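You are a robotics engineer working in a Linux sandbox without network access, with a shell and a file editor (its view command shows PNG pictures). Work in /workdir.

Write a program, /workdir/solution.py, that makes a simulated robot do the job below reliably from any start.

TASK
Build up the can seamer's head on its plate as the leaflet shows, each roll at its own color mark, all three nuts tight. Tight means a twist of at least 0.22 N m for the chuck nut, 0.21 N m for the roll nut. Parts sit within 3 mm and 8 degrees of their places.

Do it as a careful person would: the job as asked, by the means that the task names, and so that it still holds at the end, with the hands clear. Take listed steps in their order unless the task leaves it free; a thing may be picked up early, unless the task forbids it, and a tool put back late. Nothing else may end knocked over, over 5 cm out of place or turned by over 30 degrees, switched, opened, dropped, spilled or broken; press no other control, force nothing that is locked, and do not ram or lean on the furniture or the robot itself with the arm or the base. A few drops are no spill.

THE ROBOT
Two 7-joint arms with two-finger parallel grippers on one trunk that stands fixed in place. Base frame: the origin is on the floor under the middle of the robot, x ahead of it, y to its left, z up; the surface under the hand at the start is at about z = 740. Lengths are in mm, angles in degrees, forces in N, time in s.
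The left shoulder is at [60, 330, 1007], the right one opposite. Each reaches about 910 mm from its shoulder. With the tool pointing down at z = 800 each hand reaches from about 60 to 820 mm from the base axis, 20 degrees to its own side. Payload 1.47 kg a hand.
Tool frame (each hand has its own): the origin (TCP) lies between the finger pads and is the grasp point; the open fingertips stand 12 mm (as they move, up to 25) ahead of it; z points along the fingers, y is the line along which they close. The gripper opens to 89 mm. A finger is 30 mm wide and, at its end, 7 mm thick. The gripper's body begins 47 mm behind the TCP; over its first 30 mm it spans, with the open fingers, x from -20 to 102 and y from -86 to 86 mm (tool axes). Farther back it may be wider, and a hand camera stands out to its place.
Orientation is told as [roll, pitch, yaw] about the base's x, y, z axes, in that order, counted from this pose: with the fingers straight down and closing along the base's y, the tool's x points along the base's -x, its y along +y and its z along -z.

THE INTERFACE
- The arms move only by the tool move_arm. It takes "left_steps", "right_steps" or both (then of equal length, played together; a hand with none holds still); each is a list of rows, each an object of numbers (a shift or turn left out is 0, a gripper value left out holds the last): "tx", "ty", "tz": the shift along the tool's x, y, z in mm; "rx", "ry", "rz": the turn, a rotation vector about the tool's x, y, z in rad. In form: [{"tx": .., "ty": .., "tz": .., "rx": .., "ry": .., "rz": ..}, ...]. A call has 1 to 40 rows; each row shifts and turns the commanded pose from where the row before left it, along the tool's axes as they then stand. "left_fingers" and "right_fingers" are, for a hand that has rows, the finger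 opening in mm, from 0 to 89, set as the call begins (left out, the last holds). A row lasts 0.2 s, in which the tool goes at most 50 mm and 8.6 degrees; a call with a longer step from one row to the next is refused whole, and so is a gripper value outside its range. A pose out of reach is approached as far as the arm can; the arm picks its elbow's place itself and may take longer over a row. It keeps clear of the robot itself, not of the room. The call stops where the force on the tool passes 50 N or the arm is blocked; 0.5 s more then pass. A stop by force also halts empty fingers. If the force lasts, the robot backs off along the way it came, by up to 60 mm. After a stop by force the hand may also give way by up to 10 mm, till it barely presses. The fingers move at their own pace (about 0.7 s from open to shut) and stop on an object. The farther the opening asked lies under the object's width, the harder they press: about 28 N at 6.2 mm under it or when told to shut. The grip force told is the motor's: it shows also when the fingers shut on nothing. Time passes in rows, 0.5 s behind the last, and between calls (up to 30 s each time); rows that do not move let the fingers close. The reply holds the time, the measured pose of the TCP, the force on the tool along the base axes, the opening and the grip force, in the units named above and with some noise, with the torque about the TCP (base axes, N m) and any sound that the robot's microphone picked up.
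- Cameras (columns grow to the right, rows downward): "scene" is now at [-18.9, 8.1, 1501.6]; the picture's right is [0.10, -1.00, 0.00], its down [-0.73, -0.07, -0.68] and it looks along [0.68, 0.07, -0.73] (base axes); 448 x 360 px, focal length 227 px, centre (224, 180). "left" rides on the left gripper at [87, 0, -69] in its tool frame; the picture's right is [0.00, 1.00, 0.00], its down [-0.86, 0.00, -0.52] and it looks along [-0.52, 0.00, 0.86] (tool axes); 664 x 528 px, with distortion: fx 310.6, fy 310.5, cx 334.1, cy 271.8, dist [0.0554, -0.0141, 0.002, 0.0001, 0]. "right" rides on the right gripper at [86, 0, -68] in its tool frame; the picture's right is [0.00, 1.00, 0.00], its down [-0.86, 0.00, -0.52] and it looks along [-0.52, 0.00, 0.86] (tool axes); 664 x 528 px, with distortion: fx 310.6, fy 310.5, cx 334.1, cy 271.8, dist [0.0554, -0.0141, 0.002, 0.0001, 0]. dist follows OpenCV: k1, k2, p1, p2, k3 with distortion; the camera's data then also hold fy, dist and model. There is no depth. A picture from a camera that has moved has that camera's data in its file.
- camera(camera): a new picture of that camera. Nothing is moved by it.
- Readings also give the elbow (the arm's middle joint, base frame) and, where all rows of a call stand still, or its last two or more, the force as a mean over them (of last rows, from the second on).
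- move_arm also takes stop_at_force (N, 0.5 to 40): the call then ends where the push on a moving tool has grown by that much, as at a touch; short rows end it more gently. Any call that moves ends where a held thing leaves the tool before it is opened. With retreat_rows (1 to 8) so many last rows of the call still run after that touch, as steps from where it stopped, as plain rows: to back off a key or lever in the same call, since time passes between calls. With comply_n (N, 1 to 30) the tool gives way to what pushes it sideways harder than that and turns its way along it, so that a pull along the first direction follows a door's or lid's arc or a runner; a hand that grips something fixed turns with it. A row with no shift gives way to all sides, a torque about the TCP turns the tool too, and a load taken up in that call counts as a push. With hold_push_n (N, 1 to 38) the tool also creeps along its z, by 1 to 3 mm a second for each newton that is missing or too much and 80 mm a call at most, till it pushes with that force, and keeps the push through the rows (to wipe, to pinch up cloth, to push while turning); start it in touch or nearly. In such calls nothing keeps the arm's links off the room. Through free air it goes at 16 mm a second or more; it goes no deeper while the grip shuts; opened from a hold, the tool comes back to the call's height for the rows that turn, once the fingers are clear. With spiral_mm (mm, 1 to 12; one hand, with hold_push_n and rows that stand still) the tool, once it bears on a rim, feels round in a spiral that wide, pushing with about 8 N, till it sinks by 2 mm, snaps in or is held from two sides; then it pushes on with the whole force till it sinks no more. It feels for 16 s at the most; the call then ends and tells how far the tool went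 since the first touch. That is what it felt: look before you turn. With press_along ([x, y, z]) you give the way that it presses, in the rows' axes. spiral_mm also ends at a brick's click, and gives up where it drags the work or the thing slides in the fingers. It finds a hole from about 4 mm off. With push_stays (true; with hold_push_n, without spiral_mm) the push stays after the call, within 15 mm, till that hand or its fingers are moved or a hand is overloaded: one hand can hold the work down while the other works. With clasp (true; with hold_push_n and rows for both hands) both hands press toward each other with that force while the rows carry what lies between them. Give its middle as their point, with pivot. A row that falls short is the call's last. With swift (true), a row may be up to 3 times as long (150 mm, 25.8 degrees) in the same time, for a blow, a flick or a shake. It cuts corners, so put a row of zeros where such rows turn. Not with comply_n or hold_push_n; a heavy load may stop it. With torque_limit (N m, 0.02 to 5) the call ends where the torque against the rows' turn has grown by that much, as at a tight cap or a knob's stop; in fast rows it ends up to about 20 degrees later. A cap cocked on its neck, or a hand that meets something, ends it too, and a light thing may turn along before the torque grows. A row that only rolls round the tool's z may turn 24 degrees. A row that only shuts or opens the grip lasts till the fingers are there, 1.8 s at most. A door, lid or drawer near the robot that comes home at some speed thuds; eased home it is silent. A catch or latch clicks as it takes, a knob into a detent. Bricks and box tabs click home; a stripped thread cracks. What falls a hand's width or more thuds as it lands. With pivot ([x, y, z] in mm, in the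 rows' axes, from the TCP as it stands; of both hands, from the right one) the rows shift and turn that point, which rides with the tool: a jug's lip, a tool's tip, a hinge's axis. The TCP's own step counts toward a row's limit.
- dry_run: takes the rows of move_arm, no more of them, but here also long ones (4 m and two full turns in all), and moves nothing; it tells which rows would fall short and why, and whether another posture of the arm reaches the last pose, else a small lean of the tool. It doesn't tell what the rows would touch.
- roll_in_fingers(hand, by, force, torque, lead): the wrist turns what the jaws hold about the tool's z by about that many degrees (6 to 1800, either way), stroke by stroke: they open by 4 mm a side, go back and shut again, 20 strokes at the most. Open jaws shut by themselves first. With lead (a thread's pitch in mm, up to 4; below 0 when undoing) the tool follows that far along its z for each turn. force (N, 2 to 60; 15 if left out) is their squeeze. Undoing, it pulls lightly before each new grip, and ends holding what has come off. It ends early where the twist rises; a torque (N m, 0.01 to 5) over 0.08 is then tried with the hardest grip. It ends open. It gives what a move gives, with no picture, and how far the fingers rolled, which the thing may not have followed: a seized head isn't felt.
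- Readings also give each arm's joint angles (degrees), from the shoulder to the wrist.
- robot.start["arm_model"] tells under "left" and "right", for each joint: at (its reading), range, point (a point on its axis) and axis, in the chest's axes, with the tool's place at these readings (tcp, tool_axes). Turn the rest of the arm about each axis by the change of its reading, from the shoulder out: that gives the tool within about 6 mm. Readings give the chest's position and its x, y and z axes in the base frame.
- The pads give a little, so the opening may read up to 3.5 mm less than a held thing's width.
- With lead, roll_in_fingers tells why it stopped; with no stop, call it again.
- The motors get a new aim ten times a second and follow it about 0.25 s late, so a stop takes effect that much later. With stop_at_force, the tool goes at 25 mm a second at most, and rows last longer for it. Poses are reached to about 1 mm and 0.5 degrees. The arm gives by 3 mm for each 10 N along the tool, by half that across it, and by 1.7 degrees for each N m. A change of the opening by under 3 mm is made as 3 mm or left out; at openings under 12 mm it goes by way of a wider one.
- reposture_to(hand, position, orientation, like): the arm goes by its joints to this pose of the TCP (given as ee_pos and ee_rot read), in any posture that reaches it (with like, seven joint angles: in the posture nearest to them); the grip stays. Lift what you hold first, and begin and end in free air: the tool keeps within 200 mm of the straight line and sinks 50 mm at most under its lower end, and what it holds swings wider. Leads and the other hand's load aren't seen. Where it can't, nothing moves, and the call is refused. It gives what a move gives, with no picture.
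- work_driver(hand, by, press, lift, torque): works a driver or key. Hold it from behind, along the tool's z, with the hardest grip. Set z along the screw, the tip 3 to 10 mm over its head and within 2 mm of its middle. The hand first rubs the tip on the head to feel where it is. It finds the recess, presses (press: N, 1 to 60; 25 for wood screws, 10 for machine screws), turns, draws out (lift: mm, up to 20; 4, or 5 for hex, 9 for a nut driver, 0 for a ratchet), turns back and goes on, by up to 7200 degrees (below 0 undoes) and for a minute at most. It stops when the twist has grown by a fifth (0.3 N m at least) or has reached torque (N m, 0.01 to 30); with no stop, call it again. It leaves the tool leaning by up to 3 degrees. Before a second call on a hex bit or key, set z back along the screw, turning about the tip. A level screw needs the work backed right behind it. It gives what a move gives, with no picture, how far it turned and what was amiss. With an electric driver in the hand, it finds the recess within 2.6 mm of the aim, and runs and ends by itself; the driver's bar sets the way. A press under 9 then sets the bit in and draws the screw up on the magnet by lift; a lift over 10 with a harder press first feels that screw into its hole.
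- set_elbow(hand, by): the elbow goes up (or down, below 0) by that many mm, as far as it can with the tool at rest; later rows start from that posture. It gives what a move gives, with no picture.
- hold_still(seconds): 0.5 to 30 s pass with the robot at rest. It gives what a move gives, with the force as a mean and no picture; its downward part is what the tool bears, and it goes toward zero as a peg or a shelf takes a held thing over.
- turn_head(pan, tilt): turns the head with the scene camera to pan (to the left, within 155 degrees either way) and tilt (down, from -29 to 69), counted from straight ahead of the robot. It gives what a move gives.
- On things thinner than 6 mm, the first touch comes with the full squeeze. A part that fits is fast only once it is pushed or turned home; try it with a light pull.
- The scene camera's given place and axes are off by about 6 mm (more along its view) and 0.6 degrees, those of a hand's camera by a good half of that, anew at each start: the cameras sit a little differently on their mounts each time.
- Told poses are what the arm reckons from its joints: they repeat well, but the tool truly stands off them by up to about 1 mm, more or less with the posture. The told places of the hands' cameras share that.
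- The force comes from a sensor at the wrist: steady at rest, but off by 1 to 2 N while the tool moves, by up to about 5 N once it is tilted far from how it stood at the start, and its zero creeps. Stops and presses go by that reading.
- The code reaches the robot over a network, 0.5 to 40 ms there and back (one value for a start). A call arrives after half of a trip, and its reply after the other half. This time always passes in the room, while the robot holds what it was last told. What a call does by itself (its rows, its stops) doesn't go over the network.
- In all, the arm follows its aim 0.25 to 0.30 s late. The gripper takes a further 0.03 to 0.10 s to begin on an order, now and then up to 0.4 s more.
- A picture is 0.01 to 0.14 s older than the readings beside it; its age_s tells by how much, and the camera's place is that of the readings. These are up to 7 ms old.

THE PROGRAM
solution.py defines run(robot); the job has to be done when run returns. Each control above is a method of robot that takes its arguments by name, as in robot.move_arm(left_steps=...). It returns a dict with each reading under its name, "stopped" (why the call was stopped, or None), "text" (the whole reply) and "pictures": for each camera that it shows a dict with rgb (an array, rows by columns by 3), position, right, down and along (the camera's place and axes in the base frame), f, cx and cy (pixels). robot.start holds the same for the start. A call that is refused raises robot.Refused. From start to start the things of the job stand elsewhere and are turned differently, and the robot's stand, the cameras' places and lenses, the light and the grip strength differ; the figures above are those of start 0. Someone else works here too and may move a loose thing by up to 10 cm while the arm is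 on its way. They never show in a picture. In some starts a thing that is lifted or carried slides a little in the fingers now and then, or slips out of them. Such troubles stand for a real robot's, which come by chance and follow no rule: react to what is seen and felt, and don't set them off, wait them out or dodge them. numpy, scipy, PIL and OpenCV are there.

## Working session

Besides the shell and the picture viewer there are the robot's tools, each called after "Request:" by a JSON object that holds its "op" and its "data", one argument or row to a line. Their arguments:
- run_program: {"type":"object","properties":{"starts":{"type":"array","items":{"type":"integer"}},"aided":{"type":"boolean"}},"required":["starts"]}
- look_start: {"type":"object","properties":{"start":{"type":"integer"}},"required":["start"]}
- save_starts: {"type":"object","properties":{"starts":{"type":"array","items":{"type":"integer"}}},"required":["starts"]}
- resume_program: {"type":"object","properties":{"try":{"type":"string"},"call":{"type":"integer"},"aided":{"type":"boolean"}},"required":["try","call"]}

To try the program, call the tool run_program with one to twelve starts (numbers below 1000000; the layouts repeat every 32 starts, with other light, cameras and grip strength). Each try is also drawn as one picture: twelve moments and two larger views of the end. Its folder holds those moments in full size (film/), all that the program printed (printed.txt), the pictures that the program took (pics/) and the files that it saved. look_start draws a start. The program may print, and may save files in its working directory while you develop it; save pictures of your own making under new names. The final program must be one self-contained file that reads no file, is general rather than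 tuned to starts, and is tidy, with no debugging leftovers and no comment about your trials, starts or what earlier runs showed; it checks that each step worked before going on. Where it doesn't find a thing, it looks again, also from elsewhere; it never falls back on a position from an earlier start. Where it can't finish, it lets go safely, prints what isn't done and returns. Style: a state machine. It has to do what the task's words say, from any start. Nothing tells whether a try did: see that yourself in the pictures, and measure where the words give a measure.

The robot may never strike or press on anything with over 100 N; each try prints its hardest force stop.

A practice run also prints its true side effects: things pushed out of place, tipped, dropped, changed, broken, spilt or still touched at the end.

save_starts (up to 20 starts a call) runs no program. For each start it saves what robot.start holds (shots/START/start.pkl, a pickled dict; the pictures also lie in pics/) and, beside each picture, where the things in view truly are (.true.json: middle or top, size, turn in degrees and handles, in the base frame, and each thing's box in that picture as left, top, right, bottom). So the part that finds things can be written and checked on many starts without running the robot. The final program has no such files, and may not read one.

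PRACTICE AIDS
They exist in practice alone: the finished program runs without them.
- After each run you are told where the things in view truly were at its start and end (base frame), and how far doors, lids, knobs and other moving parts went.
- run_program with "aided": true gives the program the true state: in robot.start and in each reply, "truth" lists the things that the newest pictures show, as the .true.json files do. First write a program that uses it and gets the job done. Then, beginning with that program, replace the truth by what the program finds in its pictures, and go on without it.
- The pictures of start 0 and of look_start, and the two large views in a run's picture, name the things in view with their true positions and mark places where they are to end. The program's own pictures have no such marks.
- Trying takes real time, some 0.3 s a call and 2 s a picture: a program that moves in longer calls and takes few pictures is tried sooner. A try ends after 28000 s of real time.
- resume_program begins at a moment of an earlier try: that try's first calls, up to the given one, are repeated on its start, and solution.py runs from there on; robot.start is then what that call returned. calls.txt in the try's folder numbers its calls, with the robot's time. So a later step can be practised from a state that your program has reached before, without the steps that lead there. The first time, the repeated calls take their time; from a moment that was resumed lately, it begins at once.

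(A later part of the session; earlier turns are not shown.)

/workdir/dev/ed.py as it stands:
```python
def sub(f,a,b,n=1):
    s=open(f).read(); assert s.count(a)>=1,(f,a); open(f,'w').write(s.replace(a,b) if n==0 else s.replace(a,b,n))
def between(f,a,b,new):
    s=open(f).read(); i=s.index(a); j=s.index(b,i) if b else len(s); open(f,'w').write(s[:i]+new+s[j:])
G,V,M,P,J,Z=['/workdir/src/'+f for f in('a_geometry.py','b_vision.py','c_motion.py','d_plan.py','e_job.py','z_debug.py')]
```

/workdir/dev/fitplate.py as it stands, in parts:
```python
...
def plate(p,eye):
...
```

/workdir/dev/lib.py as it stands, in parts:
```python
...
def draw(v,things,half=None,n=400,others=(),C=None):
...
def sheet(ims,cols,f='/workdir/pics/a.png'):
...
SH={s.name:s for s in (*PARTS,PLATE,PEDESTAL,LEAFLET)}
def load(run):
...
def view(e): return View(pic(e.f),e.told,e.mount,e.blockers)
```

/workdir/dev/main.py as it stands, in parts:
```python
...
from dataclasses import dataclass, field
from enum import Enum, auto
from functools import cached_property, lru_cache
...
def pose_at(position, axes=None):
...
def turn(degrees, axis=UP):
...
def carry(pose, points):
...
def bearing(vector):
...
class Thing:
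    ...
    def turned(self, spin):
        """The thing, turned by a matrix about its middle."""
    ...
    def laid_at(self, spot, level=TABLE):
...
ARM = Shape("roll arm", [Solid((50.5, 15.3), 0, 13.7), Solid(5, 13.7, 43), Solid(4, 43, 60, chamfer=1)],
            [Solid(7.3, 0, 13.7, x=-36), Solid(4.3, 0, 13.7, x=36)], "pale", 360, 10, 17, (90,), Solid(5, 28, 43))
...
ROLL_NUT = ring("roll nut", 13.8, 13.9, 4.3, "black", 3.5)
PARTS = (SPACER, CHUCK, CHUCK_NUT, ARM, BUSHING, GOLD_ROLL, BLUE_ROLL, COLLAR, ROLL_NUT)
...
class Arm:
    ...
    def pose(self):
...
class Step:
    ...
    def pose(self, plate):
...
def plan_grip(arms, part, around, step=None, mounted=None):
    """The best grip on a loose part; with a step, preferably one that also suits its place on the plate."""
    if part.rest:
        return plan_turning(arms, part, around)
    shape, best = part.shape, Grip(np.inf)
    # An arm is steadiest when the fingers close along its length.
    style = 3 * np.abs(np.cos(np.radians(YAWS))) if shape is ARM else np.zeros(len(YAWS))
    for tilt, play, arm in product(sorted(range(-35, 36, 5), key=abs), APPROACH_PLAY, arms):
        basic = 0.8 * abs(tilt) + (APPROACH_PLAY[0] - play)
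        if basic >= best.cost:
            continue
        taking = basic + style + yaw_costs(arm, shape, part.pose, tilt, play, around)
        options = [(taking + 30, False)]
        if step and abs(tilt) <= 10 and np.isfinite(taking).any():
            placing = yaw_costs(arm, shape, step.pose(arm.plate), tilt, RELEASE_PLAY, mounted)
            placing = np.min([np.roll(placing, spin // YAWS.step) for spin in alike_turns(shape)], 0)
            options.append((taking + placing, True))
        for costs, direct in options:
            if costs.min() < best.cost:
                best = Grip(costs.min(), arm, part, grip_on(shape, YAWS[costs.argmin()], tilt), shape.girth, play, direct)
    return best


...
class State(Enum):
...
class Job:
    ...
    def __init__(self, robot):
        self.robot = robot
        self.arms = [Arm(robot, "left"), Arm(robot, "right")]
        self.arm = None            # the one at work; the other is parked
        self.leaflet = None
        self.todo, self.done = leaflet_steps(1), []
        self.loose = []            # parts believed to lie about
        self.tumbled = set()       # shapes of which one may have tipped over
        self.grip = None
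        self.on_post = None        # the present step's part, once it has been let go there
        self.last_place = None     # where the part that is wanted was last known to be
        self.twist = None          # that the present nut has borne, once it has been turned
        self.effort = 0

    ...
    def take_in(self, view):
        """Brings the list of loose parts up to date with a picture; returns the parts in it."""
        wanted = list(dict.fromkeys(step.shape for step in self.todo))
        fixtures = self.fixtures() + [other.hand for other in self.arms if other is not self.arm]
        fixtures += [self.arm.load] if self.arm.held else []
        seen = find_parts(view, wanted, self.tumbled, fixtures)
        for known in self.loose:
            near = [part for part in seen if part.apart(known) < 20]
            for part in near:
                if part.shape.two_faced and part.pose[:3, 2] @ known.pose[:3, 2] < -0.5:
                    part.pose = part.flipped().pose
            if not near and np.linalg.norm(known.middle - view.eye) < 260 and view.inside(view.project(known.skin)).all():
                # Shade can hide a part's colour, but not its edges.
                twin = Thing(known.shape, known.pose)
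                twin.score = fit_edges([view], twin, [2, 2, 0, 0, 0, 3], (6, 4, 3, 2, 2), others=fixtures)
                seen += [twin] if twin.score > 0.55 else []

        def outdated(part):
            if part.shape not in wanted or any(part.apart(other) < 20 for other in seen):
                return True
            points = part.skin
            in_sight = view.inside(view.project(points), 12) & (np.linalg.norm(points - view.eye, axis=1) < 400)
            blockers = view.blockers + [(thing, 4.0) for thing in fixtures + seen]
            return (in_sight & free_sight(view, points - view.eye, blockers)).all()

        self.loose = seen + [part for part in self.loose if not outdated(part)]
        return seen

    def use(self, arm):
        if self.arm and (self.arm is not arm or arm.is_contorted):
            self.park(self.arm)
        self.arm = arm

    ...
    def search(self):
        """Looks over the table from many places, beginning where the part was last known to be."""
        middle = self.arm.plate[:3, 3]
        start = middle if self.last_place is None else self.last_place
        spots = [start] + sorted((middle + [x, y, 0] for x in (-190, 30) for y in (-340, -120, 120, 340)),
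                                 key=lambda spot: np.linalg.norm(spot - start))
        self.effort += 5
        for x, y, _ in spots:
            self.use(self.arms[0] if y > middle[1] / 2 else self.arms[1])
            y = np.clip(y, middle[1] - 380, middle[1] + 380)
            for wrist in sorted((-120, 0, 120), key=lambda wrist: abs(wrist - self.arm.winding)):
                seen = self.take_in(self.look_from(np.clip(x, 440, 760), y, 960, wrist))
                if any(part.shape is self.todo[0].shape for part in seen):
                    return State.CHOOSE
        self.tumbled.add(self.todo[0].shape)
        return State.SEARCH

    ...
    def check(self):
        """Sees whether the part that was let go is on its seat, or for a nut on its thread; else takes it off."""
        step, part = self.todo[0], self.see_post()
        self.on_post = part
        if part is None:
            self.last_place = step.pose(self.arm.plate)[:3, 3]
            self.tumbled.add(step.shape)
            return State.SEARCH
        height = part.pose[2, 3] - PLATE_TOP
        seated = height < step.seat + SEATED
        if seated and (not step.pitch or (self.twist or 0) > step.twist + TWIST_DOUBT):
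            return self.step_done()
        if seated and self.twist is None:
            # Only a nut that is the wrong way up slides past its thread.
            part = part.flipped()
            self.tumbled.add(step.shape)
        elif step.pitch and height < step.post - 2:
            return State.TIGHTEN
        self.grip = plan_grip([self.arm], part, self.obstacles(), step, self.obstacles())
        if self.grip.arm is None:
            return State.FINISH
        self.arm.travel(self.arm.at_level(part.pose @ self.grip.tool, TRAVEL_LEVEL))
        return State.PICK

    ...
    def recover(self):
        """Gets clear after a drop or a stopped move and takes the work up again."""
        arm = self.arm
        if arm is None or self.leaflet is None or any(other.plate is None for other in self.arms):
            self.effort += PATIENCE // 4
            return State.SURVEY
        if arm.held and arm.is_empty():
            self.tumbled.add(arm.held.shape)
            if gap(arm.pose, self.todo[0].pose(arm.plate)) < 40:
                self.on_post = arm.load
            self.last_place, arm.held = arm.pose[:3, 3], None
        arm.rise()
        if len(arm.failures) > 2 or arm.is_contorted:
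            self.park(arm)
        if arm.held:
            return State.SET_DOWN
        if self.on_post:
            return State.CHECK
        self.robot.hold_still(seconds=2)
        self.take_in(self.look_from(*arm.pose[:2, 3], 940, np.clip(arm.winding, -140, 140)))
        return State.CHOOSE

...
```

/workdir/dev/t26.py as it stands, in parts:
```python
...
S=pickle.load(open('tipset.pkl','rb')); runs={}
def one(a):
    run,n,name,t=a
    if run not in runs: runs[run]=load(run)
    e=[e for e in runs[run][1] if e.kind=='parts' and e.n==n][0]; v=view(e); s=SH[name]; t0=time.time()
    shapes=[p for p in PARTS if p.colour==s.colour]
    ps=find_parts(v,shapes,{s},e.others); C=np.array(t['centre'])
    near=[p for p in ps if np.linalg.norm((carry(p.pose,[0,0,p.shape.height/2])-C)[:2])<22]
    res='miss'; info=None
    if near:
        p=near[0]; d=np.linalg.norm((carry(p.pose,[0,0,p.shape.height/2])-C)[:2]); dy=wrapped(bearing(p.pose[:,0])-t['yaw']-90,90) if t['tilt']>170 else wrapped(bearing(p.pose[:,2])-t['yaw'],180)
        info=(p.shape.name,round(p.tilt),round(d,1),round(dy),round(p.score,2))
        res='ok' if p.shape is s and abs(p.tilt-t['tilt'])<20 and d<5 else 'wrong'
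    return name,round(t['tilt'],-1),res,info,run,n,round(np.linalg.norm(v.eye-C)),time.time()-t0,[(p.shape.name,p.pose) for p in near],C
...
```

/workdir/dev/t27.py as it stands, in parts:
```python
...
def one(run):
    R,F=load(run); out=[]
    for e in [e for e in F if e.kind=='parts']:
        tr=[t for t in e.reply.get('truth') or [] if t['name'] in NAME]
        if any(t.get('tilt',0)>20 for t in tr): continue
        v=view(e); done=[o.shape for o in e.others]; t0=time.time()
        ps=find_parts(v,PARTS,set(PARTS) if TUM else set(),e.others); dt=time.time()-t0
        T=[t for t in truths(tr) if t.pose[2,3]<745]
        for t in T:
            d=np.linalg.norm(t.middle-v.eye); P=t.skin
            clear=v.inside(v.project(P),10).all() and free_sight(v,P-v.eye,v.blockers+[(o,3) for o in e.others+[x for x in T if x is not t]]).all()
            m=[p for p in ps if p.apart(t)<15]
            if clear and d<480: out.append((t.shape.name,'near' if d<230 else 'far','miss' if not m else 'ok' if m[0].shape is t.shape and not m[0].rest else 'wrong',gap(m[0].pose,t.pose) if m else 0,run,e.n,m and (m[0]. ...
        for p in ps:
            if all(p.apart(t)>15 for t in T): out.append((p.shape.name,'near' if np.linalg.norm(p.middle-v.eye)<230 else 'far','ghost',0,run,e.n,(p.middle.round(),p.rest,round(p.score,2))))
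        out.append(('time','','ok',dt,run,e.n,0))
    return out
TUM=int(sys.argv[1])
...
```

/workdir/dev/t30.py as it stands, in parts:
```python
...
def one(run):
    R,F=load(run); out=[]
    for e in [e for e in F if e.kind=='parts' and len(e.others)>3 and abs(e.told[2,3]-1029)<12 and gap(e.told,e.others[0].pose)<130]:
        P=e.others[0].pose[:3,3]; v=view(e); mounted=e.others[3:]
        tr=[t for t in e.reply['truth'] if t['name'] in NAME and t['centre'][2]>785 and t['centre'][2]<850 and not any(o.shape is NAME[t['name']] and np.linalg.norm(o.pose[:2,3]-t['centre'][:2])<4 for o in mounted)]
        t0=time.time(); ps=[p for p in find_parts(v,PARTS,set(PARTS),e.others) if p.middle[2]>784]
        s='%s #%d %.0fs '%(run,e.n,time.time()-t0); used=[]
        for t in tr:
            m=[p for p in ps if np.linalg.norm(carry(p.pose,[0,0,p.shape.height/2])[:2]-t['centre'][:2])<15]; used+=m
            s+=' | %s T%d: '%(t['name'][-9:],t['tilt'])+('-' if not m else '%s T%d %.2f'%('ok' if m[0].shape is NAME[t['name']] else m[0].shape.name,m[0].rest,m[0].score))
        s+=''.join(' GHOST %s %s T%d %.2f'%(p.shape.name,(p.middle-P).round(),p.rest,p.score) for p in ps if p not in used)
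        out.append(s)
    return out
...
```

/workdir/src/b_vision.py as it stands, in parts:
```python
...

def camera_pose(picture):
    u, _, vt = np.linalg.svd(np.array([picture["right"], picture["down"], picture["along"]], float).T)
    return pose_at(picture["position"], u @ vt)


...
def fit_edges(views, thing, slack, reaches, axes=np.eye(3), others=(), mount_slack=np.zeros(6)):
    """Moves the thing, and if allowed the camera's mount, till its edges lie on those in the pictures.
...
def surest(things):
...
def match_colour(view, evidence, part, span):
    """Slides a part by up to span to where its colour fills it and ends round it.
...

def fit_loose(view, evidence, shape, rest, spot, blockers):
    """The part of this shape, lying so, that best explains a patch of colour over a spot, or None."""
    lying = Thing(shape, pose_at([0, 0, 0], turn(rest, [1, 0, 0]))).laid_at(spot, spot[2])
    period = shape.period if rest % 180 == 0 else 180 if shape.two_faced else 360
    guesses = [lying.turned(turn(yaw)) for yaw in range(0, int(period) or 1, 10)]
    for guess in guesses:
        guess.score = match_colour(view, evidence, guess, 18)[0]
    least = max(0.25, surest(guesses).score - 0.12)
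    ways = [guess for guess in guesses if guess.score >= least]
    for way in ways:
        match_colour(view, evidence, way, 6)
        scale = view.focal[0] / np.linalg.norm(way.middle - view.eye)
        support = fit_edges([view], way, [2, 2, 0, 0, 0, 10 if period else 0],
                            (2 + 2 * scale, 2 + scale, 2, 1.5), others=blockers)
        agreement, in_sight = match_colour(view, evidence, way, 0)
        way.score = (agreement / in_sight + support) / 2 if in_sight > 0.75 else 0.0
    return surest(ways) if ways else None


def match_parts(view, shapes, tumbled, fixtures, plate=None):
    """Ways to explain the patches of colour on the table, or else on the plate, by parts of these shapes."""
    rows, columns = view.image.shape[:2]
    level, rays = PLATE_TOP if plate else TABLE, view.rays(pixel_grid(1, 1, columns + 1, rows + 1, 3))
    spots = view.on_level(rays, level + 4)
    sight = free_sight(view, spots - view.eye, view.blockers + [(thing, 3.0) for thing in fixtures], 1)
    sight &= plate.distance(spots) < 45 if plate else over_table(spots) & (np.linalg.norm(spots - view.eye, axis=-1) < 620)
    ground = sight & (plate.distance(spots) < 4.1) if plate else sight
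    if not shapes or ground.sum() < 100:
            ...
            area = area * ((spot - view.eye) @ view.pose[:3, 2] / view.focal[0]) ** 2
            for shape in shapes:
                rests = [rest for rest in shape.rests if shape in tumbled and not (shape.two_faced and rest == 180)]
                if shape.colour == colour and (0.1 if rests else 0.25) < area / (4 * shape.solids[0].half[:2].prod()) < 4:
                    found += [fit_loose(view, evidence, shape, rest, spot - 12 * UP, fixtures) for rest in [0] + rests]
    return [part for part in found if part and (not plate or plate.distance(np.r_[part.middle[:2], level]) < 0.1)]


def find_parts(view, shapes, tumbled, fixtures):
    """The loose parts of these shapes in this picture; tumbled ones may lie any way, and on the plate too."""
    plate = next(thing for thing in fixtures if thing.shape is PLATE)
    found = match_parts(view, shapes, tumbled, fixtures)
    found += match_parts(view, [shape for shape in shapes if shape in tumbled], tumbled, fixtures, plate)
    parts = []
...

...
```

```bash
cd /workdir/dev; export OMP_NUM_THREADS=1 OPENBLAS_NUM_THREADS=1; python - <<'E'
from ed import *
between(V,'def fit_loose(','def match_parts(','''def attitudes(shape, upset):
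    """The ways in which a part may lie, each with whether it is leaning on something then."""
    tilts = [(0, 0, False)] + [(rest, 0, False) for rest in shape.rests if upset >= Upset.TIPPED]
    if upset >= Upset.LEANING:
        tilts += product((25, 50), (0, 90, 270), [True]) if shape is ARM else product(range(20, 180, 22), [0], [True])
    return [(turn(tilt, [1, 0, 0]) @ turn(spin), leaning) for tilt, spin, leaning in tilts
            if tilt <= 90 or not shape.two_faced]


def fit_loose(view, evidence, lying, leaning, blockers):
    """The part, turned and slid from where it is lying till it best explains a patch of colour; or None."""
    period = lying.shape.period if round(lying.tilt) % 180 == 0 else 360
    guesses = [lying.turned(turn(yaw)) for yaw in range(0, int(period) or 1, 15 if leaning else 10)]
    for guess in guesses:
        guess.score = match_colour(view, evidence, guess, 18)[0]
    ways = [guess for guess in guesses if guess.score >= max(0.25, surest(guesses).score - 0.12)]
    slack = [2, 2, 2, 8, 8, 10] if leaning else [2, 2, 0, 0, 0, 10 if period else 0]
    for way in ways:
        match_colour(view, evidence, way, 6)
        scale = view.focal[0] / np.linalg.norm(way.middle - view.eye)
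        support = fit_edges([view], way, slack, (2 + 2 * scale, 2 + scale, 2, 1.5), others=blockers)
        agreement, in_sight = match_colour(view, evidence, way, 0)
        way.score = (agreement / in_sight + support) / 2 - 0.06 * leaning if in_sight > 0.75 else 0.0
    return surest(ways) if ways else None


''')
sub(V,'def match_parts(view, shapes, tumbled, fixtures, plate=None):','def match_parts(view, shapes, upsets, fixtures, plate=None):')
between(V,'''            for shape in shapes:
                rests =''','''    return [part for part in found if part and''','''            for shape in shapes:
                share = area / (4 * shape.solids[0].half[:2].prod())
                if shape.colour == colour and (0.1 if upsets[shape] else 0.25) < share < 4:
                    for axes, leaning in attitudes(shape, upsets[shape]):
                        lying = Thing(shape, pose_at(spot, axes)).laid_at(spot, level)
                        found.append(fit_loose(view, evidence, lying, leaning, fixtures))
''')
sub(V,'''def find_parts(view, shapes, tumbled, fixtures):
    """The loose parts of these shapes in this picture; tumbled ones may lie any way, and on the plate too."""''','''def find_parts(view, shapes, upsets, fixtures):
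    """The loose parts of these shapes in this picture; those that were upset may lie on the plate too."""''')
sub(V,'found = match_parts(view, shapes, tumbled, fixtures)','found = match_parts(view, shapes, upsets, fixtures)')
sub(V,'[shape for shape in shapes if shape in tumbled], tumbled, fixtures, plate)','[shape for shape in shapes if upsets[shape]], upsets, fixtures, plate)')
sub(V,'def camera_pose(picture):','''class Upset(IntEnum):
    """How far a part may be from standing upright on the table."""
    NONE = 0
    TIPPED = 1
    LEANING = 2


def camera_pose(picture):''')
sub(G,'from enum import Enum, auto','from enum import Enum, IntEnum, auto')
sub(P,'''    if part.rest:
        return plan_turning''','''    if part.tilt > 12:
        return plan_turning''')
sub(J,"self.tumbled = set()       # shapes of which one may have tipped over","self.upsets = dict.fromkeys(PARTS, Upset.NONE)")
sub(J,'find_parts(view, wanted, self.tumbled, fixtures)','find_parts(view, wanted, self.upsets, fixtures)')
sub(J,'''        self.tumbled.add(self.todo[0].shape)
        return State.SEARCH''','''        self.suspect(shape, Upset.LEANING if self.upsets[shape] else Upset.TIPPED)
        return State.SEARCH''')
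sub(J,'if any(part.shape is self.todo[0].shape for part in seen):','if any(part.shape is shape for part in seen):')
sub(J,'''        middle = self.arm.plate[:3, 3]
        start =''','''        shape, middle = self.todo[0].shape, self.arm.plate[:3, 3]
        start =''')
sub(J,'self.tumbled.add(step.shape)','self.suspect(step.shape)',0)
sub(J,'self.tumbled.add(arm.held.shape)','self.suspect(arm.held.shape)')
sub(J,'''    def use(self, arm):''','''    def suspect(self, shape, upset=Upset.TIPPED):
        self.upsets[shape] = max(upset, self.upsets[shape])

    def use(self, arm):''')
sub('t26.py','find_parts(v,shapes,{s},e.others)','find_parts(v,shapes,{p:UP_*(p is s) for p in PARTS},e.others)')
sub('t26.py','def one(a):','UP_=int(os.environ.get("UPSET",1))\ndef one(a):')
sub('t27.py','set(PARTS) if TUM else set()','dict.fromkeys(PARTS,TUM)')
sub('t30.py','set(PARTS)','dict.fromkeys(PARTS,1)')
E
cat > t31.py <<'E'
from lib import *
from multiprocessing import Pool
def one(a):
    run,n,s,C=a; R,F=load(run); e=[e for e in F if e.kind=='parts' and e.n==n][-1]; v=view(e); s=SH[s]; t0=time.time()
    ps=[p for p in find_parts(v,[s],{p:2 for p in PARTS},e.others)]; C=np.array(C,float)
    near=[p for p in ps if np.linalg.norm(carry(p.pose,[0,0,s.height/2])-C)<30]
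    print(run,n,s.name,'%.0fs'%(time.time()-t0),[(round(p.tilt),round(bearing(p.pose[:,2])),carry(p.pose,[0,0,s.height/2])-C,round(p.score,2)) for p in near],len(ps)-len(near),flush=True)
    return draw(v,near or [Thing(ROLL_NUT,pose_at([0,0,9999]))],70 if s is ARM else 45,250,C=C)
L=[('015_start5',n,'blue roll',[813,181,763]) for n in(291,293,295,298,313,315)]+[('018_start67',n,'roll arm',[643,204,791]) for n in(93,95,97)]+[('018_start71',n,'roll arm',[641,-34,822]) for n in(136,138,140)]
L+=[('018_start69',n,'gold roll',[632,-7,818]) for n in(175,177,179)]+[('018_start69',n,'blue roll',[601,-58,807]) for n in(191,193,195)]
with Pool(2) as p: sheet(p.map(one,L,1),6)
E
python t31.py
```

```text
015_start5 293 blue roll 2s [(62, -46, array([ 1.01, -1.5 ,  1.42]), np.float64(0.52))] 0
015_start5 291 blue roll 2s [] 0
015_start5 295 blue roll 2s [(48, 123, array([ 1.97,  0.07, -1.93]), np.float64(0.7))] 0
015_start5 298 blue roll 3s [] 0
015_start5 313 blue roll 2s [(64, 109, array([-0.51,  1.42,  1.17]), np.float64(0.54))] 0
015_start5 315 blue roll 3s [] 0
018_start67 93 roll arm 10s [(28, 90, array([ 0.87,  3.8 , -2.93]), np.float64(0.76))] 0
018_start67 95 roll arm 13s [(28, 90, array([-0.95,  3.08, -3.09]), np.float64(0.75))] 0
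018_start71 136 roll arm 8s [(0, 0, array([ 0.06, -4.28, -8.  ]), np.float64(0.77))] 1
018_start67 97 roll arm 18s [] 1
018_start71 140 roll arm 5s [] 0
018_start69 175 gold roll 0s [] 0
018_start71 138 roll arm 9s [(0, 0, array([-2.94, -3.58, -8.  ]), np.float64(0.72))] 1
018_start69 177 gold roll 1s [] 0
018_start69 179 gold roll 2s [] 0
018_start69 191 blue roll 2s [] 0
018_start69 193 blue roll 1s [(90, 36, array([-0.1 , -1.09, -0.6 ]), np.float64(0.59))] 0
018_start69 195 blue roll 2s [] 0
```

View /workdir/pics/a.png

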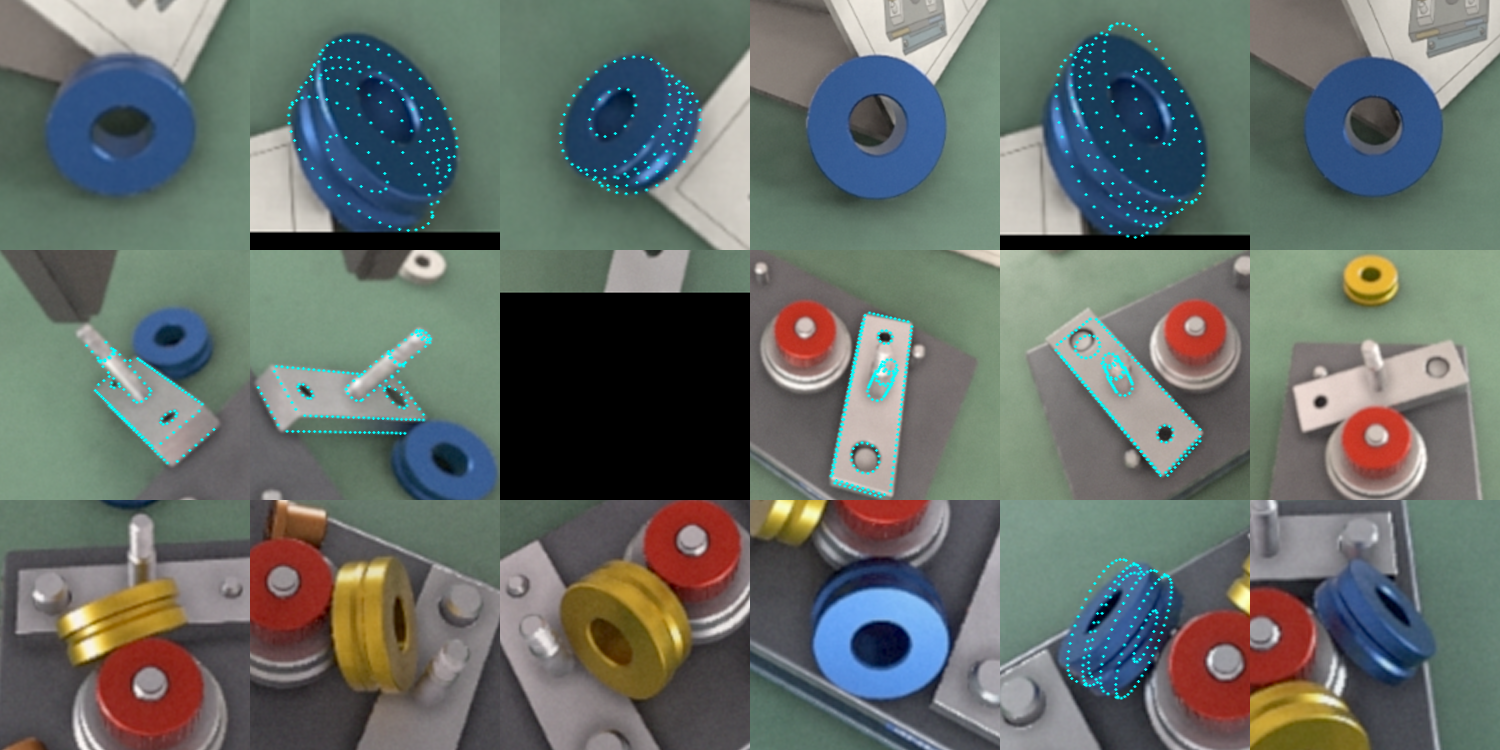

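```bash
cd /workdir/dev; export OMP_NUM_THREADS=1 OPENBLAS_NUM_THREADS=1; python - <<'E'
from ed import *
sub(V,'''        way.score = (agreement / in_sight + support) / 2 - 0.06 * leaning if in_sight > 0.75 else 0.0
''','''        way.score = (agreement / in_sight + support) / 2 - 0.06 * leaning if in_sight > (0.5 if leaning else 0.75) else 0.0
''')
E
python t31.py;  python t26.py | sed 's/dy \[.*\]//'; python t27.py 0 016_start{36,37,38,39,40,41} | cut -c1-130 | diff - /tmp/base27.txt | grep '^<'
```

```text
015_start5 293 blue roll 2s [(44, 131, array([ 1.5 , -2.25, -0.8 ]), np.float64(0.68))] 0
015_start5 291 blue roll 2s [(48, 127, array([ 1.2 , -0.8 , -0.27]), np.float64(0.74))] 0
015_start5 295 blue roll 2s [(54, 129, array([ 0.71, -0.53,  0.81]), np.float64(0.73))] 0
015_start5 298 blue roll 3s [(47, 115, array([-0.72,  0.62,  1.71]), np.float64(0.81))] 0
015_start5 313 blue roll 2s [(43, 130, array([ 1.52, -1.96, -0.86]), np.float64(0.67))] 0
015_start5 315 blue roll 3s [(46, 132, array([0.05, 0.95, 1.56]), np.float64(0.79))] 0
018_start67 93 roll arm 9s [(28, 90, array([ 0.87,  3.8 , -2.93]), np.float64(0.76))] 0
018_start67 95 roll arm 13s [(28, 90, array([-0.95,  3.08, -3.09]), np.float64(0.75))] 0
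018_start71 136 roll arm 8s [(0, 0, array([ 0.06, -4.28, -8.  ]), np.float64(0.77))] 1
018_start67 97 roll arm 18s [] 1
018_start71 140 roll arm 4s [] 0
018_start69 175 gold roll 0s [] 0
018_start71 138 roll arm 9s [(0, 0, array([-2.94, -3.58, -8.  ]), np.float64(0.72))] 1
018_start69 177 gold roll 1s [] 0
018_start69 179 gold roll 2s [] 0
018_start69 191 blue roll 2s [(45, -145, array([ 0.17, -0.9 , -1.22]), np.float64(0.68))] 0
018_start69 193 blue roll 1s [(86, -163, array([ 1.44, -1.04,  0.19]), np.float64(0.67))] 0
018_start69 195 blue roll 2s [(52, -154, array([-0.46, -2.6 , -1.99]), np.float64(0.73))] 0
('blue roll', 90) 28 ok 28 wrong 0 miss 0 near-miss 0 / 10  minscore 0.58 0.4s
('blue roll', 130) 3 ok 0 wrong 3 miss 0 near-miss 0 / 0  minscore 0 0.6s
('bushing', 100) 50 ok 50 wrong 0 miss 0 near-miss 0 / 24  minscore 0.59 0.5s
('bushing', 180) 2 ok 2 wrong 0 miss 0 near-miss 0 / 1  minscore 0.76 1.0s
('chuck nut', 90) 47 ok 47 wrong 0 miss 0 near-miss 0 / 19  minscore 0.62 0.3s
('chuck spacer', 90) 76 ok 72 wrong 3 miss 1 near-miss 2 / 36  minscore 0.58 0.5s
('gold roll', 90) 23 ok 22 wrong 1 miss 0 near-miss 0 / 12  minscore 0.56 0.4s
('roll arm', 90) 27 ok 24 wrong 0 miss 3 near-miss 1 / 10  minscore 0.75 3.1s
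('roll nut', 90) 30 ok 30 wrong 0 miss 0 near-miss 0 / 14  minscore 0.74 0.6s
('seaming chuck', 180) 23 ok 21 wrong 0 miss 2 near-miss 2 / 18  minscore 0.79 2.2s
('thrust collar', 90) 21 ok 21 wrong 0 miss 0 near-miss 0 / 11  minscore 0.84 2.8s
< bushing        far  {'ok': 60, 'miss': 0, 'wrong': 0, 'ghost': 0} err [1.21 2.3 ]
< chuck spacer   far  {'ok': 29, 'miss': 0, 'wrong': 0, 'ghost': 0} err [0.82 2.22]
< chuck spacer   near {'ok': 6, 'miss': 0, 'wrong': 0, 'ghost': 0} err [0.57 1.44]
< gold roll      far  {'ok': 40, 'miss': 0, 'wrong': 0, 'ghost': 0} err [0.98 3.27]
< gold roll      near {'ok': 11, 'miss': 0, 'wrong': 0, 'ghost': 0} err [0.7  1.79]
< roll nut       far  {'ok': 72, 'miss': 0, 'wrong': 0, 'ghost': 0} err [1.17 2.86]
< seaming chuck  far  {'ok': 33, 'miss': 0, 'wrong': 0, 'ghost': 0} err [0.97 2.86]
< time                {'ok': 186, 'miss': 0, 'wrong': 0, 'ghost': 0} err [1.24 3.17]
```

```bash
cd /workdir; ls; wc -l src/*; cat dev/build.sh
```

```text
dev
montage.py
pics
runs
shots
solution.py
src
start0
  298 src/a_geometry.py
  358 src/b_vision.py
  213 src/c_motion.py
  176 src/d_plan.py
  468 src/e_job.py
   61 src/z_debug.py
 1574 total
#!/bin/sh
cd /workdir
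if [ "$1" = final ]; then cat src/[a-y]_*.py > solution.py; else cat src/[a-z]_*.py > solution.py; fi
python -c "import ast;ast.parse(open('/workdir/solution.py').read())" && wc -l solution.py
```

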